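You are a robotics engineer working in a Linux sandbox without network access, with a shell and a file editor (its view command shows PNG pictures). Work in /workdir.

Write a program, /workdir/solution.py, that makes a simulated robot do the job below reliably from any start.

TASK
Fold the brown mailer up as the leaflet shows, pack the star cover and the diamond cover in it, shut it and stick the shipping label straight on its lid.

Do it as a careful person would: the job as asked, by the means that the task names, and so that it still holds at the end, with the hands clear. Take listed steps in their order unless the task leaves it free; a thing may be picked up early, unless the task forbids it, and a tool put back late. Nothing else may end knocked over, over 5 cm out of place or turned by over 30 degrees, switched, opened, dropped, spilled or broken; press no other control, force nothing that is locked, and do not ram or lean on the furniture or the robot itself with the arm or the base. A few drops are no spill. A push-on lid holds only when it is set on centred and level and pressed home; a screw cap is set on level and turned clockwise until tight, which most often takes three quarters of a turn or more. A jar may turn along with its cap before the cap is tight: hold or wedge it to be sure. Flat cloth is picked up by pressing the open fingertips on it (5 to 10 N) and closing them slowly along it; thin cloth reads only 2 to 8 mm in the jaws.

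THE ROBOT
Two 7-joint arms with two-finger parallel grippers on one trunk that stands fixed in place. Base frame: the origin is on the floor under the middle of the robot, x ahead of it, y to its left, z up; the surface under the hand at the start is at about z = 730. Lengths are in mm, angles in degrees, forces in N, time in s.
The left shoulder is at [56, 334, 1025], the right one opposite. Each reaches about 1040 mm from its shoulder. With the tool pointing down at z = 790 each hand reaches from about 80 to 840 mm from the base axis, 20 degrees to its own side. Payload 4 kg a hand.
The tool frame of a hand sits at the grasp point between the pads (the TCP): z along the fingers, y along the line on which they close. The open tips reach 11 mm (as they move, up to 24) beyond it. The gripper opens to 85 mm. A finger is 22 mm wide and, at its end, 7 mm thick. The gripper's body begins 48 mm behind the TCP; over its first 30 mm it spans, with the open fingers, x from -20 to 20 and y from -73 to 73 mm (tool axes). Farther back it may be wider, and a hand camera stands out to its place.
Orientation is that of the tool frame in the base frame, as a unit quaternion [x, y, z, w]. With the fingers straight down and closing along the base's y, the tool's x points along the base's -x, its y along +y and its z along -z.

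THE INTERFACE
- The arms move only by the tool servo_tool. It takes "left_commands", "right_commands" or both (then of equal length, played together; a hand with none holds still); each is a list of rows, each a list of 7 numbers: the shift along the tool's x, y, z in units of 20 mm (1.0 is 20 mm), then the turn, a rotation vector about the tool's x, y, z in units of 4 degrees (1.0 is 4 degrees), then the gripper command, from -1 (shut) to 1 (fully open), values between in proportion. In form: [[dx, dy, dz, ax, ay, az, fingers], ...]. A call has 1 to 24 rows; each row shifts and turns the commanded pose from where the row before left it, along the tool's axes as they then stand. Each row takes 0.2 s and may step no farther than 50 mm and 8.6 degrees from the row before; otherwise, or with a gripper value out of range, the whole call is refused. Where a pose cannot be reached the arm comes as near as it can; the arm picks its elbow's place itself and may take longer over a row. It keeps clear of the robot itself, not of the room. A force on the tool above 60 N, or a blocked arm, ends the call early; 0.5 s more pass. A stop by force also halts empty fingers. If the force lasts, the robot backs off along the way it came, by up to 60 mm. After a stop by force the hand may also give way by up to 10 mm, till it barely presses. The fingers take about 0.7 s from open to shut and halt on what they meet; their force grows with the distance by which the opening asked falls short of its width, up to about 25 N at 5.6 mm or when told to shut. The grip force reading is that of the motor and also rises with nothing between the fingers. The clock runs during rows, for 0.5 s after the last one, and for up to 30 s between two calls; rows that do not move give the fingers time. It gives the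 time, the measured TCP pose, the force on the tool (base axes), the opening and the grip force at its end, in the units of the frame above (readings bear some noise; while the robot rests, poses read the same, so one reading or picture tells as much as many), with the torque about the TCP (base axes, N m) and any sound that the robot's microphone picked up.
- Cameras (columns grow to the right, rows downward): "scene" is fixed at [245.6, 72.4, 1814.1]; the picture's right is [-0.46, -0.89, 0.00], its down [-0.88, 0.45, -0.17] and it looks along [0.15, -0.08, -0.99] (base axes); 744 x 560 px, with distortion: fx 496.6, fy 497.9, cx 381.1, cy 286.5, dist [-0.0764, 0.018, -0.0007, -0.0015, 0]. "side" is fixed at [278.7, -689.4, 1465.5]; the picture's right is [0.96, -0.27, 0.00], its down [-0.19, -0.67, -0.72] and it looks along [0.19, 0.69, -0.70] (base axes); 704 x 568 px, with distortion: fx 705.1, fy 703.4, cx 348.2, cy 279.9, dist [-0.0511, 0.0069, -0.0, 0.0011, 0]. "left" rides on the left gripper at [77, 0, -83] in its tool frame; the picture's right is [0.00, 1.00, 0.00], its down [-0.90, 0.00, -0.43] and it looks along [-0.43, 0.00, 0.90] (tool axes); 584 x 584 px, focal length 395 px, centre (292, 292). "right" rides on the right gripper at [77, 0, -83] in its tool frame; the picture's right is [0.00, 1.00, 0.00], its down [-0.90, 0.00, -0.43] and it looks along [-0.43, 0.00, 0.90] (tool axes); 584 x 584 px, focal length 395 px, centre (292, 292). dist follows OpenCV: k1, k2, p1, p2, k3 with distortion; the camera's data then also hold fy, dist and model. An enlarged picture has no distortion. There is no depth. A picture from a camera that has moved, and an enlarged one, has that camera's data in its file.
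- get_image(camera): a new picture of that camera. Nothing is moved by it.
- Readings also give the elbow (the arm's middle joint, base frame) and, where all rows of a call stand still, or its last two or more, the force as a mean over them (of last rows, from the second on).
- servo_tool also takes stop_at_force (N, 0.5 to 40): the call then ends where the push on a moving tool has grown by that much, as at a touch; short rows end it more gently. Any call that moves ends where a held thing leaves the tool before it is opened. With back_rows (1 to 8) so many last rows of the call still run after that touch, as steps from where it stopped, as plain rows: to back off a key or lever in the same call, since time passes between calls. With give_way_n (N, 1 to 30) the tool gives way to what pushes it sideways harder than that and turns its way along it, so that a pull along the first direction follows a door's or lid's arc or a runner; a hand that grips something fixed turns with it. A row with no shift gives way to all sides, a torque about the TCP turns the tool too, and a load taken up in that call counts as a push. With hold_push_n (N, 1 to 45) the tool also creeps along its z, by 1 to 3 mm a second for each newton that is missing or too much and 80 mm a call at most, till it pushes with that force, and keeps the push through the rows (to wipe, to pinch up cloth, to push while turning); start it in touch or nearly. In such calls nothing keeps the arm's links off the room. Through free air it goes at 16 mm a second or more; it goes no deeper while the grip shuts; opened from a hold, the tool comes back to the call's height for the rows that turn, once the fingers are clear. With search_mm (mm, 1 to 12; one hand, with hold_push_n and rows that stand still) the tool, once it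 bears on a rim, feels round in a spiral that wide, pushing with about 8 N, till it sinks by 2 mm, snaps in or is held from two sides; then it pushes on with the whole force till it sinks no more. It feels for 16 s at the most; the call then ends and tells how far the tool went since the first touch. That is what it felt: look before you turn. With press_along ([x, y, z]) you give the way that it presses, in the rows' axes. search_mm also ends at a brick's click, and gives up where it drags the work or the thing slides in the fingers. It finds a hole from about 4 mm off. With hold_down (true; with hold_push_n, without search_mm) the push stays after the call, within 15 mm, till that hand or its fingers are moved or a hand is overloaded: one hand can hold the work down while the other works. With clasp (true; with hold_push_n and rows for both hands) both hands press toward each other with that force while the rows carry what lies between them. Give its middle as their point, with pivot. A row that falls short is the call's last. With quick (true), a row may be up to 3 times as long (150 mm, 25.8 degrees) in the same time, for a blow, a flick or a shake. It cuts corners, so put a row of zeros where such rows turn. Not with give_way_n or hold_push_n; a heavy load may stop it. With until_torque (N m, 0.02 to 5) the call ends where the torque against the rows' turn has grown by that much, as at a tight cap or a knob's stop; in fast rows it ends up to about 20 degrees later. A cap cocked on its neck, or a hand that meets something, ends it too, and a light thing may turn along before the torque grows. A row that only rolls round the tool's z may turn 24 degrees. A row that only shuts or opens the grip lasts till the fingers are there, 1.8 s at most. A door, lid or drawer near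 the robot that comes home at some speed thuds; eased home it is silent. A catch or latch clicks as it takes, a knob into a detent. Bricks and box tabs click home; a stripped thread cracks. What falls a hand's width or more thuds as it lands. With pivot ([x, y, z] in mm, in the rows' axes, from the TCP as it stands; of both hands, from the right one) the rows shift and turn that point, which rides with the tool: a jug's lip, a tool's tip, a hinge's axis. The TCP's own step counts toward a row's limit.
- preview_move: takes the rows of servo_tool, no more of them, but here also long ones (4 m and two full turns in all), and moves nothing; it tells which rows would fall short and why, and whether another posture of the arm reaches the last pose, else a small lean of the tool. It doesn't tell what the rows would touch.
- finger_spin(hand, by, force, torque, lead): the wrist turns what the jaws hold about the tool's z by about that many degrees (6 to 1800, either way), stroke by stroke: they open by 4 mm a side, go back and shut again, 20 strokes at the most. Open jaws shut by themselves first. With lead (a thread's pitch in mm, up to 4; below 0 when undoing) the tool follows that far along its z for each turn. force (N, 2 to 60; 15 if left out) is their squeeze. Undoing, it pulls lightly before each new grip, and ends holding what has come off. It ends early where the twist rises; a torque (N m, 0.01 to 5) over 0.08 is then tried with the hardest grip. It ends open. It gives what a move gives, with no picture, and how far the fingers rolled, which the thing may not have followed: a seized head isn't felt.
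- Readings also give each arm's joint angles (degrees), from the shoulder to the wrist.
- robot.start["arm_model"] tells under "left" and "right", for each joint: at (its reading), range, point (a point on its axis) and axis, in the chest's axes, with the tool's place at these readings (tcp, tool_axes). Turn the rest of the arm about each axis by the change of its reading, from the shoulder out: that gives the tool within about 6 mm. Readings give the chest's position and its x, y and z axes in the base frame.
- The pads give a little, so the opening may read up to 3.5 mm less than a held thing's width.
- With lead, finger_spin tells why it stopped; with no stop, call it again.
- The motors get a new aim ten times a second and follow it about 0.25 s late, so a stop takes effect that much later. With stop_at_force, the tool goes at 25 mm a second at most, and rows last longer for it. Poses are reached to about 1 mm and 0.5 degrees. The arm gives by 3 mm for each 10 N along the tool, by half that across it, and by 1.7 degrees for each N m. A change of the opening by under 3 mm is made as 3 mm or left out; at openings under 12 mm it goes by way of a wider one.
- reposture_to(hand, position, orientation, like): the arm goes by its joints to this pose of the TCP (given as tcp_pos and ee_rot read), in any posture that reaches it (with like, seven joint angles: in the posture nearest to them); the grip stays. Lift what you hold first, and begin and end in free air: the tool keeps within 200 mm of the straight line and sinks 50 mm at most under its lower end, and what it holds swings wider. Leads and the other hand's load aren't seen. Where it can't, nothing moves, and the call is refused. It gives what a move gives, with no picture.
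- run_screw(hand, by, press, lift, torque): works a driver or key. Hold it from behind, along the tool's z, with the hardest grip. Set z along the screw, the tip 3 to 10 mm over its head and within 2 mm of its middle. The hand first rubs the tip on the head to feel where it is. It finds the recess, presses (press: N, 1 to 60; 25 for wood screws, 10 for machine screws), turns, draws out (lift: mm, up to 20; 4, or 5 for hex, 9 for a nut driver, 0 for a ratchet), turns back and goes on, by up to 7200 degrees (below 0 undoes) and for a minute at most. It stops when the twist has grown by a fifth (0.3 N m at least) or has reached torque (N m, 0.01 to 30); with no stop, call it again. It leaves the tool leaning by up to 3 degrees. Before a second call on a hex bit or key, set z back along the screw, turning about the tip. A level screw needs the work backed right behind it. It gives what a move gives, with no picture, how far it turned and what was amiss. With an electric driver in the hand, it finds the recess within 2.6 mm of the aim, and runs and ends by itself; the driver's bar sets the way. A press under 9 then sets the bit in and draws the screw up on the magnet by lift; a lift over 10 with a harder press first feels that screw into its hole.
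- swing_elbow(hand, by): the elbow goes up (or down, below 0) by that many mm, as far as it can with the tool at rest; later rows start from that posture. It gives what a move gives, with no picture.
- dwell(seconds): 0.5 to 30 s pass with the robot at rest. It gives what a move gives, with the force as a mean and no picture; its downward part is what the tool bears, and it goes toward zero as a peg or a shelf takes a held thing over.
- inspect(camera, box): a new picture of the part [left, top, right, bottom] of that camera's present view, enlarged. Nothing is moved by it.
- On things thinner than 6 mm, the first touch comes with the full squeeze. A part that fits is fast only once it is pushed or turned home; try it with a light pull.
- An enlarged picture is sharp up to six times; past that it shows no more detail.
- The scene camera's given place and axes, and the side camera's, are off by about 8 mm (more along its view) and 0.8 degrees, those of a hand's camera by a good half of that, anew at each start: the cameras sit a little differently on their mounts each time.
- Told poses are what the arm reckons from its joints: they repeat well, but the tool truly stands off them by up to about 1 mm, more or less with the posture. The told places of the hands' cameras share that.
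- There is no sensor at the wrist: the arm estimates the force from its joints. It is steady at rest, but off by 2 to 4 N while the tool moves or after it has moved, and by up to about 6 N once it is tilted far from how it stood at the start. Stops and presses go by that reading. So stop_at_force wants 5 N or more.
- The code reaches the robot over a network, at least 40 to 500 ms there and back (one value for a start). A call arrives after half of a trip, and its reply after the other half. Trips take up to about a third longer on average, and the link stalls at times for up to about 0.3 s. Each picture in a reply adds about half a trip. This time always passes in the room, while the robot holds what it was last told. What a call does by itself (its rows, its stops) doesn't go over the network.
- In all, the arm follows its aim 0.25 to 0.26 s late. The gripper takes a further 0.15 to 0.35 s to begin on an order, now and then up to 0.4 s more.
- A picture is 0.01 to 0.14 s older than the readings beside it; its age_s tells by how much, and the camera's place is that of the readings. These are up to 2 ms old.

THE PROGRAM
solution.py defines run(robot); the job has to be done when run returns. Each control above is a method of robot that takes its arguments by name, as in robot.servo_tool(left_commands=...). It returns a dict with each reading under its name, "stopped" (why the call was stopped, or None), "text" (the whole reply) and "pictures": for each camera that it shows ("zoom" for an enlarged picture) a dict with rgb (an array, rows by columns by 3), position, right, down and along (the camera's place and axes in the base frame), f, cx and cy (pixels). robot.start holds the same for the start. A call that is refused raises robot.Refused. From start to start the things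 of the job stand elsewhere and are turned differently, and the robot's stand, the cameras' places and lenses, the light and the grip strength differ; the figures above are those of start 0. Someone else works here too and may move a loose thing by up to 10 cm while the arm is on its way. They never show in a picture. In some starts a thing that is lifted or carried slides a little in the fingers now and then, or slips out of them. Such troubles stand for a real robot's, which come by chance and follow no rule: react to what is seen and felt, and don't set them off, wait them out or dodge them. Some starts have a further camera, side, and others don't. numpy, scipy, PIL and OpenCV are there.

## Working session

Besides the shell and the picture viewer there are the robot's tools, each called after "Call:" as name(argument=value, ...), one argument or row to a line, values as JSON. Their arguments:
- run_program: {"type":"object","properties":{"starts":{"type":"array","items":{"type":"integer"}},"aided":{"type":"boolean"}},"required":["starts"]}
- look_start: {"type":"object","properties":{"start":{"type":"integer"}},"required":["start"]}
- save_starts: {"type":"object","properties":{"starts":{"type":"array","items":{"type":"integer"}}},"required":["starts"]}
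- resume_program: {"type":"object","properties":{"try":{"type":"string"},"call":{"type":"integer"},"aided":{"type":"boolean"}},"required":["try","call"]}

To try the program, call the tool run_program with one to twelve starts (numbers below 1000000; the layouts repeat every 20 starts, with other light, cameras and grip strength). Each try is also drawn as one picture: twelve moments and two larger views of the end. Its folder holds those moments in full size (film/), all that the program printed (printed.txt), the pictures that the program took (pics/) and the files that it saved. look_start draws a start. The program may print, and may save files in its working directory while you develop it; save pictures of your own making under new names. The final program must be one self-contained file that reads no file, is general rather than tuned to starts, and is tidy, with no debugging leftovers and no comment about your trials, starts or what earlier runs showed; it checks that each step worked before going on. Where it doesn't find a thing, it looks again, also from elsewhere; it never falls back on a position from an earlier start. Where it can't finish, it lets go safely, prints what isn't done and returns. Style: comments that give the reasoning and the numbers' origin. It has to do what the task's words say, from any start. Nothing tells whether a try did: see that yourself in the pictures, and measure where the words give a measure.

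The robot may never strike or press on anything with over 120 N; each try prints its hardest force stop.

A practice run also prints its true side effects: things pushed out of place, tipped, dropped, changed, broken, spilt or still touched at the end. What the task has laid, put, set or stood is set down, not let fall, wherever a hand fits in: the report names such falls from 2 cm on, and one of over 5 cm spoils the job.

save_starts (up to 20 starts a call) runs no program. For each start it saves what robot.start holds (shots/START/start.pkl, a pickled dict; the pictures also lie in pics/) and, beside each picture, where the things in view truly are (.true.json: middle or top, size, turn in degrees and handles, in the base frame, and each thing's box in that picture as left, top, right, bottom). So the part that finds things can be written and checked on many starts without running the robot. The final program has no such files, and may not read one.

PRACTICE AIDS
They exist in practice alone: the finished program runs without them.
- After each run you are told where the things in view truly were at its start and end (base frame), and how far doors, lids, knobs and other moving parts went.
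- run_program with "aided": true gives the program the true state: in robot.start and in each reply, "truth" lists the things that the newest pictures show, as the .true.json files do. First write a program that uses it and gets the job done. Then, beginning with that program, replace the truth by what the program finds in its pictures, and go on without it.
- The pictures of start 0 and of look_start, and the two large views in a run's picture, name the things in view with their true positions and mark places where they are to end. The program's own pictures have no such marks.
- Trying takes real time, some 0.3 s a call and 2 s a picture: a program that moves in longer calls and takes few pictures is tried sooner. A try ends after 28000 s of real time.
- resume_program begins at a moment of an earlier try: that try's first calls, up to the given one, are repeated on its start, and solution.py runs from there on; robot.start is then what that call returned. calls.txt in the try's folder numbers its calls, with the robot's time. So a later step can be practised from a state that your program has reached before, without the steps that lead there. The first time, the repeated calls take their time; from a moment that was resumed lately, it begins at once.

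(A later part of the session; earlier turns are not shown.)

Call:
run_program(
  starts=[5,10,11,13,14,15,16,18,19,21,23,27],
  aided=true,
)

```text
start 5: the program ran to its end; ended at 754 s after 338 calls; force stops 0; side effects: none; picture: runs/059_start5/film.png
truly, at the start (base frame, mm): brown mailer middle [545.0, -111.0, 740.0], turned 145.0 degrees; star cover middle [482.0, 147.0, 748.0], turned -90.0 degrees; brown mailer inside top [543.0, -114.0, 742.0], turned 145.0 degrees; diamond cover middle [483.0, 237.0, 748.0], turned -90.0 degrees; shipping label middle [471.0, -478.0, 814.0], turned -90.0 degrees; brown mailer left lid wing middle [539.0, -322.0, 740.0], turned to 0.0 degrees (shut 90.0, open 0.0); label feeder middle [508.0, -478.0, 776.0], turned -90.0 degrees; brown mailer left back ear middle [598.0, -255.0, 740.0], turned to 0.0 degrees (shut 90.0, open 0.0); brown mailer lid middle [444.0, -256.0, 740.0], turned to -0.0 degrees (shut 90.0, open 0.0); brown mailer tuck flap middle [397.0, -325.0, 740.0], turned to -0.0 degrees (shut 90.0, open 0.0); brown mailer back wall middle [494.0, -184.0, 740.0], turned to -0.0 degrees (shut 90.0, open 0.0); brown mailer left outer wall middle [656.0, -188.0, 740.0], turned to -0.0 degrees (shut 90.0, open 0.0); brown mailer left wall top middle [685.0, -208.0, 740.0], turned to 0.0 degrees (shut 90.0, open 0.0); white work board middle [535.0, -143.0, 734.0], turned -90.0 degrees; brown mailer left inner wall middle [713.0, -227.0, 740.0], turned to 0.0 degrees (shut 90.0, open 0.0); brown mailer right lid wing middle [349.0, -191.0, 740.0], turned to 0.0 degrees (shut 90.0, open 0.0)
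truly, at the end (base frame, mm): brown mailer middle [485.0, -128.0, 740.0], turned -91.0 degrees; star cover middle [484.0, -128.0, 751.0], turned -1.0 degrees; brown mailer inside top [489.0, -128.0, 742.0], turned -91.0 degrees; diamond cover middle [486.0, -126.0, 770.0], turned -2.0 degrees; shipping label middle [484.0, -137.0, 803.0], turned -91.0 degrees; label feeder middle [509.0, -478.0, 776.0], turned -90.0 degrees; brown mailer left wall top middle [487.0, -27.0, 803.0], turned to 94.0 degrees (shut 90.0, open 0.0); brown mailer right wall top middle [483.0, -228.0, 803.0], turned to 92.9 degrees (shut 90.0, open 0.0); brown mailer left outer wall middle [487.0, -24.0, 772.0], turned to 89.6 degrees (shut 90.0, open 0.0); brown mailer right outer wall middle [483.0, -231.0, 772.0], turned to 89.6 degrees (shut 90.0, open 0.0); brown mailer left inner wall middle [487.0, -31.0, 772.0], turned to 85.3 degrees (shut 90.0, open 0.0); brown mailer left front ear middle [455.0, -27.0, 771.0], turned to 89.5 degrees (shut 90.0, open 0.0); brown mailer left back ear middle [519.0, -28.0, 770.0], turned to 89.5 degrees (shut 90.0, open 0.0); brown mailer left lid wing middle [488.0, -38.0, 778.0], turned to 95.4 degrees (shut 90.0, open 0.0); brown mailer right inner wall middle [483.0, -224.0, 772.0], turned to 86.5 degrees (shut 90.0, open 0.0); brown mailer right back ear middle [515.0, -228.0, 770.0], turned to 89.5 degrees (shut 90.0, open 0.0)
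truly, parts that move: brown mailer left lid wing turns from 90 (shut) to 0 (open) degrees: 0 at the start, -10.2 to 163.1 on the way, 95.4 at the end; brown mailer left back ear turns from 90 (shut) to 0 (open) degrees: 0 at the start, -21.9 to 159.4 on the way, 89.5 at the end; brown mailer lid turns from 90 (shut) to 0 (open) degrees: -0 at the start, -44.3 to 91.5 on the way, 91.5 at the end; brown mailer tuck flap turns from 90 (shut) to 0 (open) degrees: -0 at the start, -0 to 123 on the way, 88.1 at the end; brown mailer back wall turns from 90 (shut) to 0 (open) degrees: -0 at the start, -0 to 144.4 on the way, 90.9 at the end; brown mailer left outer wall turns from 90 (shut) to 0 (open) degrees: -0 at the start, -0.3 to 90.4 on the way, 89.6 at the end; brown mailer left wall top turns from 90 (shut) to 0 (open) degrees: 0 at the start, 0 to 98.7 on the way, 94 at the end; brown mailer left inner wall turns from 90 (shut) to 0 (open) degrees: 0 at the start, 0 to 108.3 on the way, 85.3 at the end
The mailer is folded, packed, shut and labelled.

start 10: the program ran to its end; ended at 670 s after 363 calls; force stops 0; side effects: none; picture: runs/059_start10/film.png
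truly, at the start (base frame, mm): brown mailer middle [444.0, -40.0, 740.0], turned -90.0 degrees; star cover middle [476.0, 249.0, 748.0], turned -90.0 degrees; brown mailer inside top [448.0, -41.0, 742.0], turned -90.0 degrees; diamond cover middle [477.0, 339.0, 748.0], turned -90.0 degrees; shipping label middle [465.0, -376.0, 814.0], turned -90.0 degrees; brown mailer right back ear middle [531.0, -167.0, 740.0], turned to 0.0 degrees (shut 90.0, open 0.0); brown mailer right outer wall middle [443.0, -175.0, 740.0], turned to -0.0 degrees (shut 90.0, open 0.0); brown mailer right wall top middle [443.0, -210.0, 740.0], turned to 0.0 degrees (shut 90.0, open 0.0); brown mailer right lid wing middle [620.0, -157.0, 740.0], turned to 0.0 degrees (shut 90.0, open 0.0); brown mailer back wall middle [533.0, -41.0, 740.0], turned to -0.0 degrees (shut 90.0, open 0.0); brown mailer right inner wall middle [442.0, -245.0, 740.0], turned to 0.0 degrees (shut 90.0, open 0.0); white work board middle [529.0, -41.0, 734.0], turned -90.0 degrees; brown mailer lid middle [620.0, -42.0, 740.0], turned to -0.0 degrees (shut 90.0, open 0.0); brown mailer left inner wall middle [446.0, 164.0, 740.0], turned to 0.0 degrees (shut 90.0, open 0.0); brown mailer right front ear middle [355.0, -165.0, 740.0], turned to -0.0 degrees (shut 90.0, open 0.0); label feeder middle [502.0, -376.0, 776.0], turned -90.0 degrees
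truly, at the end (base frame, mm): brown mailer middle [487.0, -26.0, 740.0], turned -90.0 degrees; star cover middle [484.0, -28.0, 751.0], turned 0.0 degrees; brown mailer inside top [491.0, -26.0, 742.0], turned -90.0 degrees; diamond cover middle [487.0, -26.0, 770.0], turned 0.0 degrees; shipping label middle [486.0, -35.0, 803.0], turned -90.0 degrees; label feeder middle [503.0, -376.0, 776.0], turned -90.0 degrees; brown mailer left wall top middle [487.0, 75.0, 803.0], turned to 93.7 degrees (shut 90.0, open 0.0); brown mailer right wall top middle [487.0, -126.0, 803.0], turned to 92.6 degrees (shut 90.0, open 0.0); brown mailer left outer wall middle [487.0, 78.0, 772.0], turned to 89.6 degrees (shut 90.0, open 0.0); brown mailer right outer wall middle [487.0, -129.0, 772.0], turned to 89.6 degrees (shut 90.0, open 0.0); brown mailer left inner wall middle [487.0, 71.0, 772.0], turned to 85.7 degrees (shut 90.0, open 0.0); brown mailer right inner wall middle [487.0, -122.0, 772.0], turned to 86.7 degrees (shut 90.0, open 0.0); brown mailer left back ear middle [518.0, 74.0, 770.0], turned to 89.5 degrees (shut 90.0, open 0.0); brown mailer right front ear middle [455.0, -126.0, 771.0], turned to 89.5 degrees (shut 90.0, open 0.0); brown mailer left lid wing middle [488.0, 65.0, 778.0], turned to 93.3 degrees (shut 90.0, open 0.0); brown mailer left front ear middle [455.0, 74.0, 771.0], turned to 89.5 degrees (shut 90.0, open 0.0)
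truly, parts that move: brown mailer right back ear turns from 90 (shut) to 0 (open) degrees: 0 at the start, -10.8 to 158.8 on the way, 89.5 at the end; brown mailer right outer wall turns from 90 (shut) to 0 (open) degrees: -0 at the start, -0 to 90.3 on the way, 89.6 at the end; brown mailer right wall top turns from 90 (shut) to 0 (open) degrees: 0 at the start, 0 to 94.5 on the way, 92.6 at the end; brown mailer right lid wing turns from 90 (shut) to 0 (open) degrees: 0 at the start, 0 to 162.5 on the way, 94.6 at the end; brown mailer back wall turns from 90 (shut) to 0 (open) degrees: -0 at the start, -0 to 145.5 on the way, 90.9 at the end; brown mailer right inner wall turns from 90 (shut) to 0 (open) degrees: 0 at the start, 0 to 109.7 on the way, 86.7 at the end; brown mailer lid turns from 90 (shut) to 0 (open) degrees: -0 at the start, -44.8 to 91.5 on the way, 91.5 at the end; brown mailer left inner wall turns from 90 (shut) to 0 (open) degrees: 0 at the start, 0 to 107.5 on the way, 85.7 at the end
Trying to fold the right wing: the right wing stands at 69 degrees
Trying to pack the second cover: the cover does not lie in the mailer
The mailer is folded, packed, shut and labelled.

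start 11: the program ran to its end; ended at 740 s after 330 calls; force stops 0; side effects: none; picture: runs/059_start11/film.png
truly, at the start (base frame, mm): brown mailer middle [443.0, -80.0, 740.0], turned -90.0 degrees; star cover middle [473.0, 210.0, 748.0], turned -90.0 degrees; brown mailer inside top [447.0, -80.0, 742.0], turned -90.0 degrees; diamond cover middle [473.0, 300.0, 748.0], turned -90.0 degrees; shipping label middle [467.0, -415.0, 814.0], turned -90.0 degrees; brown mailer left inner wall middle [443.0, 124.0, 740.0], turned to 0.0 degrees (shut 90.0, open 0.0); brown mailer left wall top middle [443.0, 90.0, 740.0], turned to 0.0 degrees (shut 90.0, open 0.0); brown mailer left back ear middle [531.0, 46.0, 740.0], turned to 0.0 degrees (shut 90.0, open 0.0); brown mailer left outer wall middle [443.0, 55.0, 740.0], turned to -0.0 degrees (shut 90.0, open 0.0); brown mailer left lid wing middle [620.0, 36.0, 740.0], turned to 0.0 degrees (shut 90.0, open 0.0); brown mailer left front ear middle [355.0, 46.0, 740.0], turned to -0.0 degrees (shut 90.0, open 0.0); label feeder middle [504.0, -415.0, 776.0], turned -90.0 degrees; brown mailer right inner wall middle [443.0, -284.0, 740.0], turned to 0.0 degrees (shut 90.0, open 0.0); brown mailer right wall top middle [443.0, -250.0, 740.0], turned to 0.0 degrees (shut 90.0, open 0.0); brown mailer right outer wall middle [443.0, -215.0, 740.0], turned to -0.0 degrees (shut 90.0, open 0.0); brown mailer right back ear middle [531.0, -205.0, 740.0], turned to 0.0 degrees (shut 90.0, open 0.0)
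truly, at the end (base frame, mm): brown mailer middle [483.0, -66.0, 740.0], turned -90.0 degrees; star cover middle [482.0, -67.0, 751.0], turned 0.0 degrees; brown mailer inside top [487.0, -66.0, 742.0], turned -90.0 degrees; diamond cover middle [485.0, -66.0, 770.0], turned 0.0 degrees; shipping label middle [484.0, -77.0, 803.0], turned -90.0 degrees; label feeder middle [505.0, -415.0, 776.0], turned -90.0 degrees; brown mailer left wall top middle [483.0, 34.0, 803.0], turned to 93.5 degrees (shut 90.0, open 0.0); brown mailer right wall top middle [483.0, -166.0, 803.0], turned to 92.9 degrees (shut 90.0, open 0.0); brown mailer left outer wall middle [483.0, 37.0, 772.0], turned to 89.6 degrees (shut 90.0, open 0.0); brown mailer right outer wall middle [483.0, -170.0, 772.0], turned to 89.6 degrees (shut 90.0, open 0.0); brown mailer left inner wall middle [483.0, 30.0, 772.0], turned to 85.8 degrees (shut 90.0, open 0.0); brown mailer left front ear middle [451.0, 34.0, 771.0], turned to 89.5 degrees (shut 90.0, open 0.0); brown mailer left back ear middle [515.0, 34.0, 770.0], turned to 89.5 degrees (shut 90.0, open 0.0); brown mailer left lid wing middle [484.0, 24.0, 778.0], turned to 95.6 degrees (shut 90.0, open 0.0); brown mailer right inner wall middle [483.0, -162.0, 772.0], turned to 86.4 degrees (shut 90.0, open 0.0); brown mailer right back ear middle [515.0, -166.0, 770.0], turned to 89.5 degrees (shut 90.0, open 0.0)
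truly, parts that move: brown mailer left inner wall turns from 90 (shut) to 0 (open) degrees: 0 at the start, 0 to 107.6 on the way, 85.8 at the end; brown mailer left wall top turns from 90 (shut) to 0 (open) degrees: 0 at the start, 0 to 99.3 on the way, 93.5 at the end; brown mailer left back ear turns from 90 (shut) to 0 (open) degrees: 0 at the start, -22.8 to 159.4 on the way, 89.5 at the end; brown mailer left outer wall turns from 90 (shut) to 0 (open) degrees: -0 at the start, -1.6 to 90.4 on the way, 89.6 at the end; brown mailer left lid wing turns from 90 (shut) to 0 (open) degrees: 0 at the start, -18.7 to 165.8 on the way, 95.6 at the end; brown mailer left front ear turns from 90 (shut) to 0 (open) degrees: -0 at the start, -9.4 to 159.8 on the way, 89.5 at the end; brown mailer right inner wall turns from 90 (shut) to 0 (open) degrees: 0 at the start, 0 to 109.5 on the way, 86.4 at the end; brown mailer right wall top turns from 90 (shut) to 0 (open) degrees: 0 at the start, -0.1 to 94.5 on the way, 92.9 at the end
Trying to fold the front and back walls: the front wall is not in the right hand's fingers
The mailer is folded, packed, shut and labelled.

start 13: the program ran to its end; ended at 648 s after 319 calls; force stops 0; side effects: none; picture: runs/059_start13/film.png
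truly, at the start (base frame, mm): brown mailer middle [397.0, -23.0, 740.0], turned -89.0 degrees; star cover middle [422.0, 268.0, 748.0], turned -89.0 degrees; brown mailer inside top [401.0, -23.0, 742.0], turned -89.0 degrees; diamond cover middle [421.0, 358.0, 748.0], turned -89.0 degrees; shipping label middle [426.0, -357.0, 814.0], turned -89.0 degrees; brown mailer right back ear middle [486.0, -147.0, 740.0], turned to 0.0 degrees (shut 90.0, open 0.0); label feeder middle [463.0, -357.0, 776.0], turned -89.0 degrees; brown mailer right lid wing middle [575.0, -135.0, 740.0], turned to 0.0 degrees (shut 90.0, open 0.0); brown mailer right wall top middle [399.0, -193.0, 740.0], turned to 0.0 degrees (shut 90.0, open 0.0); brown mailer right inner wall middle [400.0, -227.0, 740.0], turned to 0.0 degrees (shut 90.0, open 0.0); brown mailer right outer wall middle [399.0, -158.0, 740.0], turned to -0.0 degrees (shut 90.0, open 0.0); brown mailer left back ear middle [482.0, 104.0, 740.0], turned to 0.0 degrees (shut 90.0, open 0.0); brown mailer left inner wall middle [394.0, 181.0, 740.0], turned to 0.0 degrees (shut 90.0, open 0.0); brown mailer left wall top middle [394.0, 147.0, 740.0], turned to 0.0 degrees (shut 90.0, open 0.0); brown mailer left lid wing middle [572.0, 95.0, 740.0], turned to 0.0 degrees (shut 90.0, open 0.0); brown mailer back wall middle [486.0, -21.0, 740.0], turned to -0.0 degrees (shut 90.0, open 0.0)
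truly, at the end (base frame, mm): brown mailer middle [486.0, -7.0, 740.0], turned -88.0 degrees; star cover middle [485.0, -8.0, 751.0], turned 2.0 degrees; brown mailer inside top [490.0, -7.0, 742.0], turned -88.0 degrees; diamond cover middle [487.0, -7.0, 770.0], turned 3.0 degrees; shipping label middle [485.0, -17.0, 803.0], turned -88.0 degrees; label feeder middle [463.0, -357.0, 776.0], turned -89.0 degrees; brown mailer left wall top middle [483.0, 93.0, 803.0], turned to 94.0 degrees (shut 90.0, open 0.0); brown mailer right wall top middle [489.0, -107.0, 803.0], turned to 92.2 degrees (shut 90.0, open 0.0); brown mailer left outer wall middle [483.0, 96.0, 772.0], turned to 89.6 degrees (shut 90.0, open 0.0); brown mailer right outer wall middle [490.0, -111.0, 772.0], turned to 89.6 degrees (shut 90.0, open 0.0); brown mailer left inner wall middle [483.0, 89.0, 772.0], turned to 85.3 degrees (shut 90.0, open 0.0); brown mailer left back ear middle [514.0, 94.0, 770.0], turned to 89.5 degrees (shut 90.0, open 0.0); brown mailer left lid wing middle [484.0, 83.0, 778.0], turned to 94.1 degrees (shut 90.0, open 0.0); brown mailer left front ear middle [451.0, 92.0, 771.0], turned to 89.5 degrees (shut 90.0, open 0.0); brown mailer right inner wall middle [489.0, -104.0, 772.0], turned to 87.2 degrees (shut 90.0, open 0.0); brown mailer right front ear middle [457.0, -108.0, 771.0], turned to 89.5 degrees (shut 90.0, open 0.0)
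truly, parts that move: brown mailer right back ear turns from 90 (shut) to 0 (open) degrees: 0 at the start, -28.1 to 158.8 on the way, 89.5 at the end; brown mailer right lid wing turns from 90 (shut) to 0 (open) degrees: 0 at the start, -0.3 to 165.6 on the way, 94.3 at the end; brown mailer right wall top turns from 90 (shut) to 0 (open) degrees: 0 at the start, 0 to 94.1 on the way, 92.2 at the end; brown mailer right inner wall turns from 90 (shut) to 0 (open) degrees: 0 at the start, 0 to 109.2 on the way, 87.2 at the end; brown mailer right outer wall turns from 90 (shut) to 0 (open) degrees: -0 at the start, -0 to 90.6 on the way, 89.6 at the end; brown mailer left back ear turns from 90 (shut) to 0 (open) degrees: 0 at the start, -28.1 to 157.9 on the way, 89.5 at the end; brown mailer left inner wall turns from 90 (shut) to 0 (open) degrees: 0 at the start, 0 to 106.7 on the way, 85.3 at the end; brown mailer left wall top turns from 90 (shut) to 0 (open) degrees: 0 at the start, 0 to 98.5 on the way, 94 at the end
The mailer is folded, packed, shut and labelled.

start 14: the program ran to its end; ended at 636 s after 336 calls; force stops 0; side effects: none; picture: runs/059_start14/film.png
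truly, at the start (base frame, mm): brown mailer middle [394.0, 6.0, 740.0], turned -89.0 degrees; star cover middle [421.0, 296.0, 748.0], turned -89.0 degrees; brown mailer inside top [398.0, 6.0, 742.0], turned -89.0 degrees; diamond cover middle [420.0, 386.0, 748.0], turned -89.0 degrees; shipping label middle [421.0, -329.0, 814.0], turned -89.0 degrees; brown mailer right lid wing middle [572.0, -108.0, 740.0], turned to 0.0 degrees (shut 90.0, open 0.0); brown mailer right back ear middle [483.0, -119.0, 740.0], turned to 0.0 degrees (shut 90.0, open 0.0); brown mailer right outer wall middle [395.0, -129.0, 740.0], turned to -0.0 degrees (shut 90.0, open 0.0); brown mailer lid middle [570.0, 8.0, 740.0], turned to -0.0 degrees (shut 90.0, open 0.0); brown mailer back wall middle [483.0, 7.0, 740.0], turned to -0.0 degrees (shut 90.0, open 0.0); brown mailer right wall top middle [395.0, -164.0, 740.0], turned to 0.0 degrees (shut 90.0, open 0.0); white work board middle [479.0, 7.0, 734.0], turned -89.0 degrees; brown mailer right inner wall middle [396.0, -198.0, 740.0], turned to 0.0 degrees (shut 90.0, open 0.0); label feeder middle [458.0, -328.0, 776.0], turned -89.0 degrees; brown mailer tuck flap middle [654.0, 8.0, 740.0], turned to -0.0 degrees (shut 90.0, open 0.0); brown mailer right front ear middle [307.0, -120.0, 740.0], turned to -0.0 degrees (shut 90.0, open 0.0)
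truly, at the end (base frame, mm): brown mailer middle [481.0, 19.0, 740.0], turned -89.0 degrees; star cover middle [479.0, 18.0, 751.0], turned 1.0 degrees; brown mailer inside top [485.0, 19.0, 742.0], turned -89.0 degrees; diamond cover middle [480.0, 19.0, 770.0], turned 2.0 degrees; shipping label middle [479.0, 10.0, 803.0], turned -89.0 degrees; label feeder middle [458.0, -329.0, 776.0], turned -89.0 degrees; brown mailer left wall top middle [478.0, 119.0, 803.0], turned to 93.5 degrees (shut 90.0, open 0.0); brown mailer right wall top middle [483.0, -81.0, 803.0], turned to 92.5 degrees (shut 90.0, open 0.0); brown mailer left outer wall middle [478.0, 123.0, 772.0], turned to 89.6 degrees (shut 90.0, open 0.0); brown mailer right outer wall middle [483.0, -84.0, 772.0], turned to 89.6 degrees (shut 90.0, open 0.0); brown mailer left inner wall middle [479.0, 115.0, 772.0], turned to 85.9 degrees (shut 90.0, open 0.0); brown mailer left back ear middle [510.0, 120.0, 770.0], turned to 89.5 degrees (shut 90.0, open 0.0); brown mailer right inner wall middle [483.0, -77.0, 772.0], turned to 86.8 degrees (shut 90.0, open 0.0); brown mailer right front ear middle [451.0, -82.0, 771.0], turned to 89.5 degrees (shut 90.0, open 0.0); brown mailer left front ear middle [446.0, 118.0, 771.0], turned to 89.5 degrees (shut 90.0, open 0.0); brown mailer right back ear middle [515.0, -80.0, 770.0], turned to 89.5 degrees (shut 90.0, open 0.0)
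truly, parts that move: brown mailer right lid wing turns from 90 (shut) to 0 (open) degrees: 0 at the start, -0.3 to 163.1 on the way, 95.2 at the end; brown mailer right back ear turns from 90 (shut) to 0 (open) degrees: 0 at the start, -13.1 to 160.4 on the way, 89.5 at the end; brown mailer right outer wall turns from 90 (shut) to 0 (open) degrees: -0 at the start, -0 to 90.5 on the way, 89.6 at the end; brown mailer lid turns from 90 (shut) to 0 (open) degrees: -0 at the start, -47.9 to 91.5 on the way, 91.5 at the end; brown mailer back wall turns from 90 (shut) to 0 (open) degrees: -0 at the start, -0 to 147.2 on the way, 90.9 at the end; brown mailer right wall top turns from 90 (shut) to 0 (open) degrees: 0 at the start, 0 to 94.1 on the way, 92.5 at the end; brown mailer right inner wall turns from 90 (shut) to 0 (open) degrees: 0 at the start, 0 to 109.6 on the way, 86.8 at the end; brown mailer tuck flap turns from 90 (shut) to 0 (open) degrees: -0 at the start, -0 to 115.4 on the way, 88.1 at the end
The mailer is folded, packed, shut and labelled.

start 15: the program ran to its end; ended at 658 s after 323 calls; force stops 0; side effects: none; picture: runs/059_start15/film.png
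truly, at the start (base frame, mm): brown mailer middle [441.0, 15.0, 740.0], turned -90.0 degrees; star cover middle [469.0, 305.0, 748.0], turned -90.0 degrees; brown mailer inside top [445.0, 15.0, 742.0], turned -90.0 degrees; diamond cover middle [468.0, 395.0, 748.0], turned -90.0 degrees; shipping label middle [467.0, -320.0, 814.0], turned -90.0 degrees; brown mailer right outer wall middle [442.0, -120.0, 740.0], turned to -0.0 degrees (shut 90.0, open 0.0); brown mailer right wall top middle [442.0, -155.0, 740.0], turned to 0.0 degrees (shut 90.0, open 0.0); brown mailer right back ear middle [530.0, -110.0, 740.0], turned to 0.0 degrees (shut 90.0, open 0.0); brown mailer right inner wall middle [443.0, -189.0, 740.0], turned to 0.0 degrees (shut 90.0, open 0.0); brown mailer right front ear middle [354.0, -111.0, 740.0], turned to -0.0 degrees (shut 90.0, open 0.0); brown mailer back wall middle [530.0, 16.0, 740.0], turned to -0.0 degrees (shut 90.0, open 0.0); brown mailer front wall middle [352.0, 15.0, 740.0], turned to 0.0 degrees (shut 90.0, open 0.0); white work board middle [526.0, 16.0, 734.0], turned -90.0 degrees; brown mailer right lid wing middle [619.0, -99.0, 740.0], turned to 0.0 degrees (shut 90.0, open 0.0); label feeder middle [504.0, -319.0, 776.0], turned -90.0 degrees; brown mailer lid middle [618.0, 17.0, 740.0], turned to -0.0 degrees (shut 90.0, open 0.0)
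truly, at the end (base frame, mm): brown mailer middle [487.0, 30.0, 740.0], turned -90.0 degrees; star cover middle [486.0, 28.0, 751.0], turned 0.0 degrees; brown mailer inside top [491.0, 30.0, 742.0], turned -90.0 degrees; diamond cover middle [488.0, 30.0, 770.0], turned 0.0 degrees; shipping label middle [488.0, 20.0, 803.0], turned -91.0 degrees; label feeder middle [505.0, -319.0, 776.0], turned -90.0 degrees; brown mailer left wall top middle [487.0, 130.0, 803.0], turned to 93.0 degrees (shut 90.0, open 0.0); brown mailer right wall top middle [486.0, -70.0, 803.0], turned to 92.7 degrees (shut 90.0, open 0.0); brown mailer left outer wall middle [487.0, 134.0, 772.0], turned to 89.6 degrees (shut 90.0, open 0.0); brown mailer right outer wall middle [486.0, -73.0, 772.0], turned to 89.6 degrees (shut 90.0, open 0.0); brown mailer right inner wall middle [486.0, -66.0, 772.0], turned to 86.6 degrees (shut 90.0, open 0.0); brown mailer left inner wall middle [487.0, 126.0, 772.0], turned to 86.4 degrees (shut 90.0, open 0.0); brown mailer left front ear middle [455.0, 130.0, 771.0], turned to 89.5 degrees (shut 90.0, open 0.0); brown mailer right back ear middle [518.0, -70.0, 770.0], turned to 89.5 degrees (shut 90.0, open 0.0); brown mailer right front ear middle [454.0, -70.0, 771.0], turned to 89.5 degrees (shut 90.0, open 0.0); brown mailer left back ear middle [519.0, 130.0, 770.0], turned to 89.5 degrees (shut 90.0, open 0.0)
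truly, parts that move: brown mailer right outer wall turns from 90 (shut) to 0 (open) degrees: -0 at the start, -0 to 90.4 on the way, 89.6 at the end; brown mailer right wall top turns from 90 (shut) to 0 (open) degrees: 0 at the start, 0 to 94.1 on the way, 92.7 at the end; brown mailer right back ear turns from 90 (shut) to 0 (open) degrees: 0 at the start, -26.2 to 157.5 on the way, 89.5 at the end; brown mailer right inner wall turns from 90 (shut) to 0 (open) degrees: 0 at the start, 0 to 109.5 on the way, 86.6 at the end; brown mailer right front ear turns from 90 (shut) to 0 (open) degrees: -0 at the start, -9.2 to 160 on the way, 89.5 at the end; brown mailer back wall turns from 90 (shut) to 0 (open) degrees: -0 at the start, -0 to 145.9 on the way, 90.9 at the end; brown mailer front wall turns from 90 (shut) to 0 (open) degrees: 0 at the start, 0 to 142.2 on the way, 89.4 at the end; brown mailer right lid wing turns from 90 (shut) to 0 (open) degrees: 0 at the start, -0.6 to 163.3 on the way, 95.3 at the end
The mailer is folded, packed, shut and labelled.

start 16: the program ran to its end; ended at 575 s after 308 calls; force stops 0; side effects: none; picture: runs/059_start16/film.png
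truly, at the start (base frame, mm): brown mailer middle [539.0, -26.0, 740.0], turned -90.0 degrees; star cover middle [570.0, 264.0, 748.0], turned -90.0 degrees; brown mailer inside top [543.0, -26.0, 742.0], turned -90.0 degrees; diamond cover middle [571.0, 354.0, 748.0], turned -90.0 degrees; shipping label middle [562.0, -361.0, 814.0], turned -90.0 degrees; brown mailer right inner wall middle [538.0, -230.0, 740.0], turned to 0.0 degrees (shut 90.0, open 0.0); brown mailer right wall top middle [539.0, -196.0, 740.0], turned to 0.0 degrees (shut 90.0, open 0.0); brown mailer right outer wall middle [539.0, -161.0, 740.0], turned to -0.0 degrees (shut 90.0, open 0.0); brown mailer right front ear middle [451.0, -151.0, 740.0], turned to -0.0 degrees (shut 90.0, open 0.0); label feeder middle [599.0, -361.0, 776.0], turned -90.0 degrees; brown mailer right back ear middle [626.0, -152.0, 740.0], turned to 0.0 degrees (shut 90.0, open 0.0); brown mailer front wall middle [450.0, -26.0, 740.0], turned to 0.0 degrees (shut 90.0, open 0.0); brown mailer left inner wall middle [540.0, 178.0, 740.0], turned to 0.0 degrees (shut 90.0, open 0.0); brown mailer left wall top middle [540.0, 144.0, 740.0], turned to 0.0 degrees (shut 90.0, open 0.0); brown mailer right lid wing middle [716.0, -142.0, 740.0], turned to 0.0 degrees (shut 90.0, open 0.0); brown mailer back wall middle [628.0, -26.0, 740.0], turned to -0.0 degrees (shut 90.0, open 0.0)
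truly, at the end (base frame, mm): brown mailer middle [489.0, -11.0, 740.0], turned -92.0 degrees; star cover middle [488.0, -10.0, 751.0], turned -3.0 degrees; brown mailer inside top [493.0, -11.0, 742.0], turned -92.0 degrees; diamond cover middle [491.0, -10.0, 770.0], turned -2.0 degrees; shipping label middle [487.0, -22.0, 803.0], turned -92.0 degrees; brown mailer right wall top middle [486.0, -111.0, 803.0], turned to 92.7 degrees (shut 90.0, open 0.0); brown mailer left wall top middle [492.0, 89.0, 803.0], turned to 93.5 degrees (shut 90.0, open 0.0); brown mailer right outer wall middle [486.0, -114.0, 772.0], turned to 89.6 degrees (shut 90.0, open 0.0); brown mailer left outer wall middle [492.0, 93.0, 772.0], turned to 89.6 degrees (shut 90.0, open 0.0); label feeder middle [599.0, -361.0, 776.0], turned -90.0 degrees; brown mailer right inner wall middle [487.0, -107.0, 772.0], turned to 86.7 degrees (shut 90.0, open 0.0); brown mailer right back ear middle [518.0, -112.0, 770.0], turned to 89.5 degrees (shut 90.0, open 0.0); brown mailer left front ear middle [460.0, 90.0, 771.0], turned to 89.5 degrees (shut 90.0, open 0.0); brown mailer left inner wall middle [492.0, 86.0, 772.0], turned to 85.8 degrees (shut 90.0, open 0.0); brown mailer left lid wing middle [493.0, 79.0, 778.0], turned to 94.2 degrees (shut 90.0, open 0.0); brown mailer right front ear middle [454.0, -110.0, 771.0], turned to 89.5 degrees (shut 90.0, open 0.0)
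truly, parts that move: brown mailer right inner wall turns from 90 (shut) to 0 (open) degrees: 0 at the start, 0 to 109.1 on the way, 86.7 at the end; brown mailer right wall top turns from 90 (shut) to 0 (open) degrees: 0 at the start, 0 to 94.1 on the way, 92.7 at the end; brown mailer right outer wall turns from 90 (shut) to 0 (open) degrees: -0 at the start, -0 to 90.4 on the way, 89.6 at the end; brown mailer right front ear turns from 90 (shut) to 0 (open) degrees: -0 at the start, -9.7 to 160 on the way, 89.5 at the end; brown mailer right back ear turns from 90 (shut) to 0 (open) degrees: 0 at the start, -10.8 to 159.2 on the way, 89.5 at the end; brown mailer front wall turns from 90 (shut) to 0 (open) degrees: 0 at the start, 0 to 142.1 on the way, 89.4 at the end; brown mailer left inner wall turns from 90 (shut) to 0 (open) degrees: 0 at the start, 0 to 106.8 on the way, 85.8 at the end; brown mailer left wall top turns from 90 (shut) to 0 (open) degrees: 0 at the start, 0 to 99.2 on the way, 93.5 at the end
The mailer is folded, packed, shut and labelled.

start 18: the program ran to its end; ended at 611 s after 328 calls; force stops 0; side effects: none; picture: runs/059_start18/film.png
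truly, at the start (base frame, mm): brown mailer middle [392.0, -45.0, 740.0], turned -90.0 degrees; star cover middle [424.0, 245.0, 748.0], turned -90.0 degrees; brown mailer inside top [396.0, -45.0, 742.0], turned -90.0 degrees; diamond cover middle [425.0, 335.0, 748.0], turned -90.0 degrees; shipping label middle [414.0, -380.0, 814.0], turned -90.0 degrees; brown mailer right back ear middle [479.0, -171.0, 740.0], turned to 0.0 degrees (shut 90.0, open 0.0); label feeder middle [451.0, -380.0, 776.0], turned -90.0 degrees; brown mailer right lid wing middle [568.0, -162.0, 740.0], turned to 0.0 degrees (shut 90.0, open 0.0); brown mailer right wall top middle [391.0, -215.0, 740.0], turned to 0.0 degrees (shut 90.0, open 0.0); brown mailer right inner wall middle [391.0, -249.0, 740.0], turned to 0.0 degrees (shut 90.0, open 0.0); brown mailer right outer wall middle [391.0, -180.0, 740.0], turned to -0.0 degrees (shut 90.0, open 0.0); brown mailer back wall middle [481.0, -46.0, 740.0], turned to -0.0 degrees (shut 90.0, open 0.0); white work board middle [477.0, -46.0, 734.0], turned -90.0 degrees; brown mailer left inner wall middle [394.0, 159.0, 740.0], turned to 0.0 degrees (shut 90.0, open 0.0); brown mailer lid middle [569.0, -46.0, 740.0], turned to -0.0 degrees (shut 90.0, open 0.0); brown mailer left wall top middle [393.0, 125.0, 740.0], turned to 0.0 degrees (shut 90.0, open 0.0)
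truly, at the end (base frame, mm): brown mailer middle [478.0, -34.0, 740.0], turned -90.0 degrees; star cover middle [477.0, -36.0, 751.0], turned -1.0 degrees; brown mailer inside top [482.0, -34.0, 742.0], turned -90.0 degrees; diamond cover middle [478.0, -34.0, 770.0], turned 0.0 degrees; shipping label middle [477.0, -42.0, 803.0], turned -90.0 degrees; label feeder middle [451.0, -381.0, 776.0], turned -90.0 degrees; brown mailer left wall top middle [478.0, 67.0, 803.0], turned to 93.0 degrees (shut 90.0, open 0.0); brown mailer right wall top middle [477.0, -134.0, 803.0], turned to 92.6 degrees (shut 90.0, open 0.0); brown mailer left outer wall middle [478.0, 70.0, 772.0], turned to 89.6 degrees (shut 90.0, open 0.0); brown mailer right outer wall middle [477.0, -137.0, 772.0], turned to 89.6 degrees (shut 90.0, open 0.0); brown mailer left inner wall middle [478.0, 63.0, 772.0], turned to 86.4 degrees (shut 90.0, open 0.0); brown mailer left front ear middle [446.0, 67.0, 771.0], turned to 89.5 degrees (shut 90.0, open 0.0); brown mailer left back ear middle [510.0, 66.0, 770.0], turned to 89.5 degrees (shut 90.0, open 0.0); brown mailer left lid wing middle [479.0, 56.0, 778.0], turned to 95.2 degrees (shut 90.0, open 0.0); brown mailer right inner wall middle [477.0, -130.0, 772.0], turned to 86.7 degrees (shut 90.0, open 0.0); brown mailer right back ear middle [509.0, -134.0, 770.0], turned to 89.5 degrees (shut 90.0, open 0.0)
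truly, parts that move: brown mailer right back ear turns from 90 (shut) to 0 (open) degrees: 0 at the start, -27.9 to 159.2 on the way, 89.5 at the end; brown mailer right lid wing turns from 90 (shut) to 0 (open) degrees: 0 at the start, -0.8 to 163.1 on the way, 93.5 at the end; brown mailer right wall top turns from 90 (shut) to 0 (open) degrees: 0 at the start, 0 to 97.5 on the way, 92.6 at the end; brown mailer right inner wall turns from 90 (shut) to 0 (open) degrees: 0 at the start, 0 to 109.2 on the way, 86.7 at the end; brown mailer right outer wall turns from 90 (shut) to 0 (open) degrees: -0 at the start, -0 to 90.4 on the way, 89.6 at the end; brown mailer back wall turns from 90 (shut) to 0 (open) degrees: -0 at the start, -0 to 146.6 on the way, 90.9 at the end; brown mailer left inner wall turns from 90 (shut) to 0 (open) degrees: 0 at the start, 0 to 110.3 on the way, 86.4 at the end; brown mailer lid turns from 90 (shut) to 0 (open) degrees: -0 at the start, -49.6 to 91.5 on the way, 91.5 at the end
The mailer is folded, packed, shut and labelled.

start 19: the program ran to its end; ended at 695 s after 326 calls; force stops 0; side effects: none; picture: runs/059_start19/film.png
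truly, at the start (base frame, mm): brown mailer middle [390.0, 37.0, 740.0], turned -90.0 degrees; star cover middle [420.0, 327.0, 748.0], turned -90.0 degrees; brown mailer inside top [394.0, 37.0, 742.0], turned -90.0 degrees; diamond cover middle [420.0, 417.0, 748.0], turned -90.0 degrees; shipping label middle [413.0, -298.0, 814.0], turned -90.0 degrees; brown mailer right back ear middle [477.0, -89.0, 740.0], turned to 0.0 degrees (shut 90.0, open 0.0); brown mailer right lid wing middle [566.0, -79.0, 740.0], turned to 0.0 degrees (shut 90.0, open 0.0); label feeder middle [450.0, -298.0, 776.0], turned -90.0 degrees; brown mailer right wall top middle [389.0, -133.0, 740.0], turned to 0.0 degrees (shut 90.0, open 0.0); brown mailer right inner wall middle [389.0, -167.0, 740.0], turned to 0.0 degrees (shut 90.0, open 0.0); brown mailer right outer wall middle [389.0, -98.0, 740.0], turned to -0.0 degrees (shut 90.0, open 0.0); brown mailer lid middle [566.0, 37.0, 740.0], turned to -0.0 degrees (shut 90.0, open 0.0); brown mailer back wall middle [479.0, 37.0, 740.0], turned to -0.0 degrees (shut 90.0, open 0.0); white work board middle [475.0, 37.0, 734.0], turned -90.0 degrees; brown mailer left inner wall middle [390.0, 241.0, 740.0], turned to 0.0 degrees (shut 90.0, open 0.0); brown mailer tuck flap middle [650.0, 37.0, 740.0], turned to -0.0 degrees (shut 90.0, open 0.0)
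truly, at the end (base frame, mm): brown mailer middle [485.0, 51.0, 740.0], turned -89.0 degrees; star cover middle [484.0, 52.0, 751.0], turned 0.0 degrees; brown mailer inside top [489.0, 51.0, 742.0], turned -89.0 degrees; diamond cover middle [486.0, 50.0, 770.0], turned 0.0 degrees; shipping label middle [483.0, 39.0, 803.0], turned -90.0 degrees; label feeder middle [451.0, -298.0, 776.0], turned -90.0 degrees; brown mailer left wall top middle [484.0, 151.0, 803.0], turned to 93.0 degrees (shut 90.0, open 0.0); brown mailer right wall top middle [486.0, -49.0, 803.0], turned to 92.8 degrees (shut 90.0, open 0.0); brown mailer left outer wall middle [484.0, 155.0, 772.0], turned to 89.6 degrees (shut 90.0, open 0.0); brown mailer right outer wall middle [486.0, -53.0, 772.0], turned to 89.6 degrees (shut 90.0, open 0.0); brown mailer left inner wall middle [484.0, 147.0, 772.0], turned to 86.3 degrees (shut 90.0, open 0.0); brown mailer left back ear middle [516.0, 151.0, 770.0], turned to 89.5 degrees (shut 90.0, open 0.0); brown mailer right inner wall middle [486.0, -45.0, 772.0], turned to 86.6 degrees (shut 90.0, open 0.0); brown mailer left front ear middle [452.0, 151.0, 771.0], turned to 89.5 degrees (shut 90.0, open 0.0); brown mailer left lid wing middle [485.0, 141.0, 778.0], turned to 95.0 degrees (shut 90.0, open 0.0); brown mailer right front ear middle [454.0, -49.0, 771.0], turned to 89.5 degrees (shut 90.0, open 0.0)
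truly, parts that move: brown mailer right back ear turns from 90 (shut) to 0 (open) degrees: 0 at the start, -13.2 to 158.5 on the way, 89.5 at the end; brown mailer right lid wing turns from 90 (shut) to 0 (open) degrees: 0 at the start, 0 to 160.1 on the way, 93.4 at the end; brown mailer right wall top turns from 90 (shut) to 0 (open) degrees: 0 at the start, 0 to 94.1 on the way, 92.8 at the end; brown mailer right inner wall turns from 90 (shut) to 0 (open) degrees: 0 at the start, 0 to 109.8 on the way, 86.6 at the end; brown mailer right outer wall turns from 90 (shut) to 0 (open) degrees: -0 at the start, -0 to 90.3 on the way, 89.6 at the end; brown mailer lid turns from 90 (shut) to 0 (open) degrees: -0 at the start, -47.9 to 91.5 on the way, 91.5 at the end; brown mailer back wall turns from 90 (shut) to 0 (open) degrees: -0 at the start, -0 to 147 on the way, 90.9 at the end; brown mailer left inner wall turns from 90 (shut) to 0 (open) degrees: 0 at the start, 0 to 109.3 on the way, 86.3 at the end
The mailer is folded, packed, shut and labelled.

start 21: the program ran to its end; ended at 652 s after 320 calls; force stops 0; side effects: none; picture: runs/059_start21/film.png
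truly, at the start (base frame, mm): brown mailer middle [497.0, 68.0, 740.0], turned -90.0 degrees; star cover middle [526.0, 358.0, 748.0], turned -90.0 degrees; brown mailer inside top [501.0, 68.0, 742.0], turned -90.0 degrees; diamond cover middle [525.0, 448.0, 748.0], turned -90.0 degrees; shipping label middle [523.0, -267.0, 814.0], turned -90.0 degrees; brown mailer right wall top middle [498.0, -102.0, 740.0], turned to 0.0 degrees (shut 90.0, open 0.0); brown mailer right inner wall middle [499.0, -137.0, 740.0], turned to 0.0 degrees (shut 90.0, open 0.0); brown mailer right front ear middle [410.0, -58.0, 740.0], turned to -0.0 degrees (shut 90.0, open 0.0); brown mailer right outer wall middle [498.0, -67.0, 740.0], turned to -0.0 degrees (shut 90.0, open 0.0); brown mailer left inner wall middle [496.0, 272.0, 740.0], turned to 0.0 degrees (shut 90.0, open 0.0); brown mailer left wall top middle [496.0, 237.0, 740.0], turned to 0.0 degrees (shut 90.0, open 0.0); label feeder middle [560.0, -267.0, 776.0], turned -90.0 degrees; brown mailer left outer wall middle [497.0, 203.0, 740.0], turned to -0.0 degrees (shut 90.0, open 0.0); brown mailer right back ear middle [586.0, -57.0, 740.0], turned to 0.0 degrees (shut 90.0, open 0.0); brown mailer left back ear middle [584.0, 194.0, 740.0], turned to 0.0 degrees (shut 90.0, open 0.0); brown mailer left front ear middle [409.0, 192.0, 740.0], turned to -0.0 degrees (shut 90.0, open 0.0)
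truly, at the end (base frame, mm): brown mailer middle [488.0, 82.0, 740.0], turned -91.0 degrees; star cover middle [486.0, 85.0, 751.0], turned -1.0 degrees; brown mailer inside top [492.0, 82.0, 742.0], turned -91.0 degrees; diamond cover middle [489.0, 81.0, 770.0], turned -1.0 degrees; shipping label middle [486.0, 71.0, 803.0], turned -91.0 degrees; label feeder middle [561.0, -267.0, 776.0], turned -90.0 degrees; brown mailer right wall top middle [486.0, -18.0, 803.0], turned to 92.9 degrees (shut 90.0, open 0.0); brown mailer left wall top middle [489.0, 182.0, 803.0], turned to 94.0 degrees (shut 90.0, open 0.0); brown mailer right outer wall middle [486.0, -21.0, 772.0], turned to 89.6 degrees (shut 90.0, open 0.0); brown mailer left outer wall middle [490.0, 186.0, 772.0], turned to 89.6 degrees (shut 90.0, open 0.0); brown mailer left front ear middle [457.0, 183.0, 771.0], turned to 89.5 degrees (shut 90.0, open 0.0); brown mailer right back ear middle [517.0, -18.0, 770.0], turned to 89.5 degrees (shut 90.0, open 0.0); brown mailer right inner wall middle [486.0, -14.0, 772.0], turned to 86.4 degrees (shut 90.0, open 0.0); brown mailer left inner wall middle [489.0, 179.0, 772.0], turned to 85.4 degrees (shut 90.0, open 0.0); brown mailer right lid wing middle [487.0, -8.0, 778.0], turned to 95.0 degrees (shut 90.0, open 0.0); brown mailer right front ear middle [453.0, -17.0, 771.0], turned to 89.5 degrees (shut 90.0, open 0.0)
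truly, parts that move: brown mailer right wall top turns from 90 (shut) to 0 (open) degrees: 0 at the start, 0 to 94.7 on the way, 92.9 at the end; brown mailer right inner wall turns from 90 (shut) to 0 (open) degrees: 0 at the start, 0 to 109.2 on the way, 86.4 at the end; brown mailer right front ear turns from 90 (shut) to 0 (open) degrees: -0 at the start, -12.2 to 158.7 on the way, 89.5 at the end; brown mailer right outer wall turns from 90 (shut) to 0 (open) degrees: -0 at the start, -0 to 90.3 on the way, 89.6 at the end; brown mailer left inner wall turns from 90 (shut) to 0 (open) degrees: 0 at the start, 0 to 107.1 on the way, 85.4 at the end; brown mailer left wall top turns from 90 (shut) to 0 (open) degrees: 0 at the start, 0 to 98.7 on the way, 94 at the end; brown mailer left outer wall turns from 90 (shut) to 0 (open) degrees: -0 at the start, -1.5 to 90.4 on the way, 89.6 at the end; brown mailer right back ear turns from 90 (shut) to 0 (open) degrees: 0 at the start, -32.7 to 158.4 on the way, 89.5 at the end
The mailer is folded, packed, shut and labelled.

start 23: the program ran to its end; ended at 581 s after 308 calls; force stops 0; side effects: none; picture: runs/059_start23/film.png
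truly, at the start (base frame, mm): brown mailer middle [447.0, -30.0, 740.0], turned -90.0 degrees; star cover middle [477.0, 260.0, 748.0], turned -90.0 degrees; brown mailer inside top [451.0, -30.0, 742.0], turned -90.0 degrees; diamond cover middle [477.0, 350.0, 748.0], turned -90.0 degrees; shipping label middle [471.0, -365.0, 814.0], turned -90.0 degrees; brown mailer right back ear middle [535.0, -156.0, 740.0], turned to 0.0 degrees (shut 90.0, open 0.0); brown mailer right outer wall middle [447.0, -165.0, 740.0], turned to -0.0 degrees (shut 90.0, open 0.0); brown mailer right wall top middle [447.0, -200.0, 740.0], turned to 0.0 degrees (shut 90.0, open 0.0); brown mailer right lid wing middle [624.0, -145.0, 740.0], turned to 0.0 degrees (shut 90.0, open 0.0); brown mailer back wall middle [536.0, -30.0, 740.0], turned to -0.0 degrees (shut 90.0, open 0.0); brown mailer right inner wall middle [447.0, -234.0, 740.0], turned to 0.0 degrees (shut 90.0, open 0.0); white work board middle [532.0, -30.0, 734.0], turned -90.0 degrees; brown mailer lid middle [624.0, -30.0, 740.0], turned to -0.0 degrees (shut 90.0, open 0.0); brown mailer right front ear middle [359.0, -156.0, 740.0], turned to -0.0 degrees (shut 90.0, open 0.0); label feeder middle [508.0, -365.0, 776.0], turned -90.0 degrees; brown mailer front wall middle [358.0, -30.0, 740.0], turned to 0.0 degrees (shut 90.0, open 0.0)
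truly, at the end (base frame, mm): brown mailer middle [486.0, -16.0, 740.0], turned -90.0 degrees; star cover middle [485.0, -15.0, 751.0], turned 1.0 degrees; brown mailer inside top [490.0, -16.0, 742.0], turned -90.0 degrees; diamond cover middle [488.0, -17.0, 770.0], turned 0.0 degrees; shipping label middle [484.0, -26.0, 803.0], turned -90.0 degrees; label feeder middle [509.0, -365.0, 776.0], turned -90.0 degrees; brown mailer left wall top middle [485.0, 85.0, 803.0], turned to 93.8 degrees (shut 90.0, open 0.0); brown mailer right wall top middle [487.0, -116.0, 804.0], turned to 88.7 degrees (shut 90.0, open 0.0); brown mailer left outer wall middle [485.0, 88.0, 772.0], turned to 89.6 degrees (shut 90.0, open 0.0); brown mailer right outer wall middle [487.0, -119.0, 772.0], turned to 89.6 degrees (shut 90.0, open 0.0); brown mailer left inner wall middle [485.0, 81.0, 772.0], turned to 85.5 degrees (shut 90.0, open 0.0); brown mailer right inner wall middle [487.0, -112.0, 773.0], turned to 90.6 degrees (shut 90.0, open 0.0); brown mailer left back ear middle [517.0, 85.0, 770.0], turned to 89.5 degrees (shut 90.0, open 0.0); brown mailer right front ear middle [455.0, -116.0, 771.0], turned to 89.5 degrees (shut 90.0, open 0.0); brown mailer left front ear middle [453.0, 84.0, 771.0], turned to 89.5 degrees (shut 90.0, open 0.0); brown mailer left lid wing middle [486.0, 75.0, 778.0], turned to 94.1 degrees (shut 90.0, open 0.0)
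truly, parts that move: brown mailer right back ear turns from 90 (shut) to 0 (open) degrees: 0 at the start, -25 to 158.8 on the way, 89.5 at the end; brown mailer right outer wall turns from 90 (shut) to 0 (open) degrees: -0 at the start, -0 to 90.4 on the way, 89.6 at the end; brown mailer right wall top turns from 90 (shut) to 0 (open) degrees: 0 at the start, 0 to 90.1 on the way, 88.7 at the end; brown mailer right lid wing turns from 90 (shut) to 0 (open) degrees: 0 at the start, -1.1 to 165 on the way, 95.2 at the end; brown mailer back wall turns from 90 (shut) to 0 (open) degrees: -0 at the start, -0 to 145.5 on the way, 90.9 at the end; brown mailer right inner wall turns from 90 (shut) to 0 (open) degrees: 0 at the start, 0 to 109.9 on the way, 90.6 at the end; brown mailer lid turns from 90 (shut) to 0 (open) degrees: -0 at the start, -47.3 to 91.5 on the way, 91.5 at the end; brown mailer right front ear turns from 90 (shut) to 0 (open) degrees: -0 at the start, -9.3 to 162 on the way, 89.5 at the end
The mailer is folded, packed, shut and labelled.

start 27: the program ran to its end; ended at 593 s after 307 calls; force stops 0; side effects: none; picture: runs/059_start27/film.png
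truly, at the start (base frame, mm): brown mailer middle [554.0, -1.0, 740.0], turned -90.0 degrees; star cover middle [585.0, 289.0, 748.0], turned -90.0 degrees; brown mailer inside top [558.0, -1.0, 742.0], turned -90.0 degrees; diamond cover middle [585.0, 379.0, 748.0], turned -90.0 degrees; shipping label middle [577.0, -336.0, 814.0], turned -90.0 degrees; brown mailer right outer wall middle [554.0, -136.0, 740.0], turned to -0.0 degrees (shut 90.0, open 0.0); brown mailer right wall top middle [554.0, -171.0, 740.0], turned to 0.0 degrees (shut 90.0, open 0.0); brown mailer right front ear middle [466.0, -126.0, 740.0], turned to -0.0 degrees (shut 90.0, open 0.0); brown mailer right inner wall middle [554.0, -205.0, 740.0], turned to 0.0 degrees (shut 90.0, open 0.0); brown mailer left inner wall middle [555.0, 203.0, 740.0], turned to 0.0 degrees (shut 90.0, open 0.0); brown mailer right back ear middle [641.0, -126.0, 740.0], turned to 0.0 degrees (shut 90.0, open 0.0); brown mailer left wall top middle [555.0, 169.0, 740.0], turned to 0.0 degrees (shut 90.0, open 0.0); brown mailer left front ear middle [467.0, 125.0, 740.0], turned to -0.0 degrees (shut 90.0, open 0.0); brown mailer left outer wall middle [555.0, 134.0, 740.0], turned to -0.0 degrees (shut 90.0, open 0.0); brown mailer front wall middle [465.0, 0.0, 740.0], turned to 0.0 degrees (shut 90.0, open 0.0); label feeder middle [614.0, -336.0, 776.0], turned -90.0 degrees
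truly, at the end (base frame, mm): brown mailer middle [505.0, 13.0, 740.0], turned -89.0 degrees; star cover middle [504.0, 13.0, 751.0], turned 0.0 degrees; brown mailer inside top [509.0, 13.0, 742.0], turned -89.0 degrees; diamond cover middle [506.0, 12.0, 770.0], turned 1.0 degrees; shipping label middle [502.0, 3.0, 803.0], turned -90.0 degrees; brown mailer left wall top middle [504.0, 113.0, 803.0], turned to 93.9 degrees (shut 90.0, open 0.0); brown mailer right wall top middle [505.0, -87.0, 804.0], turned to 89.5 degrees (shut 90.0, open 0.0); brown mailer left outer wall middle [504.0, 117.0, 772.0], turned to 89.6 degrees (shut 90.0, open 0.0); label feeder middle [615.0, -336.0, 776.0], turned -90.0 degrees; brown mailer right outer wall middle [506.0, -91.0, 772.0], turned to 89.6 degrees (shut 90.0, open 0.0); brown mailer left inner wall middle [504.0, 109.0, 772.0], turned to 85.4 degrees (shut 90.0, open 0.0); brown mailer left back ear middle [535.0, 113.0, 770.0], turned to 89.5 degrees (shut 90.0, open 0.0); brown mailer left front ear middle [471.0, 113.0, 771.0], turned to 89.5 degrees (shut 90.0, open 0.0); brown mailer left lid wing middle [505.0, 103.0, 778.0], turned to 95.7 degrees (shut 90.0, open 0.0); brown mailer right inner wall middle [505.0, -83.0, 773.0], turned to 89.9 degrees (shut 90.0, open 0.0); brown mailer right front ear middle [473.0, -87.0, 771.0], turned to 89.5 degrees (shut 90.0, open 0.0)
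truly, parts that move: brown mailer right outer wall turns from 90 (shut) to 0 (open) degrees: -0 at the start, -0 to 90.4 on the way, 89.6 at the end; brown mailer right wall top turns from 90 (shut) to 0 (open) degrees: 0 at the start, 0 to 90.9 on the way, 89.5 at the end; brown mailer right front ear turns from 90 (shut) to 0 (open) degrees: -0 at the start, -9.3 to 159.3 on the way, 89.5 at the end; brown mailer right inner wall turns from 90 (shut) to 0 (open) degrees: 0 at the start, 0 to 110.5 on the way, 89.9 at the end; brown mailer left inner wall turns from 90 (shut) to 0 (open) degrees: 0 at the start, 0 to 106.7 on the way, 85.4 at the end; brown mailer right back ear turns from 90 (shut) to 0 (open) degrees: 0 at the start, -25.8 to 158.1 on the way, 89.5 at the end; brown mailer left wall top turns from 90 (shut) to 0 (open) degrees: 0 at the start, 0 to 99.3 on the way, 93.9 at the end; brown mailer left front ear turns from 90 (shut) to 0 (open) degrees: -0 at the start, -9.3 to 159.9 on the way, 89.5 at the end
The mailer is folded, packed, shut and labelled.
```

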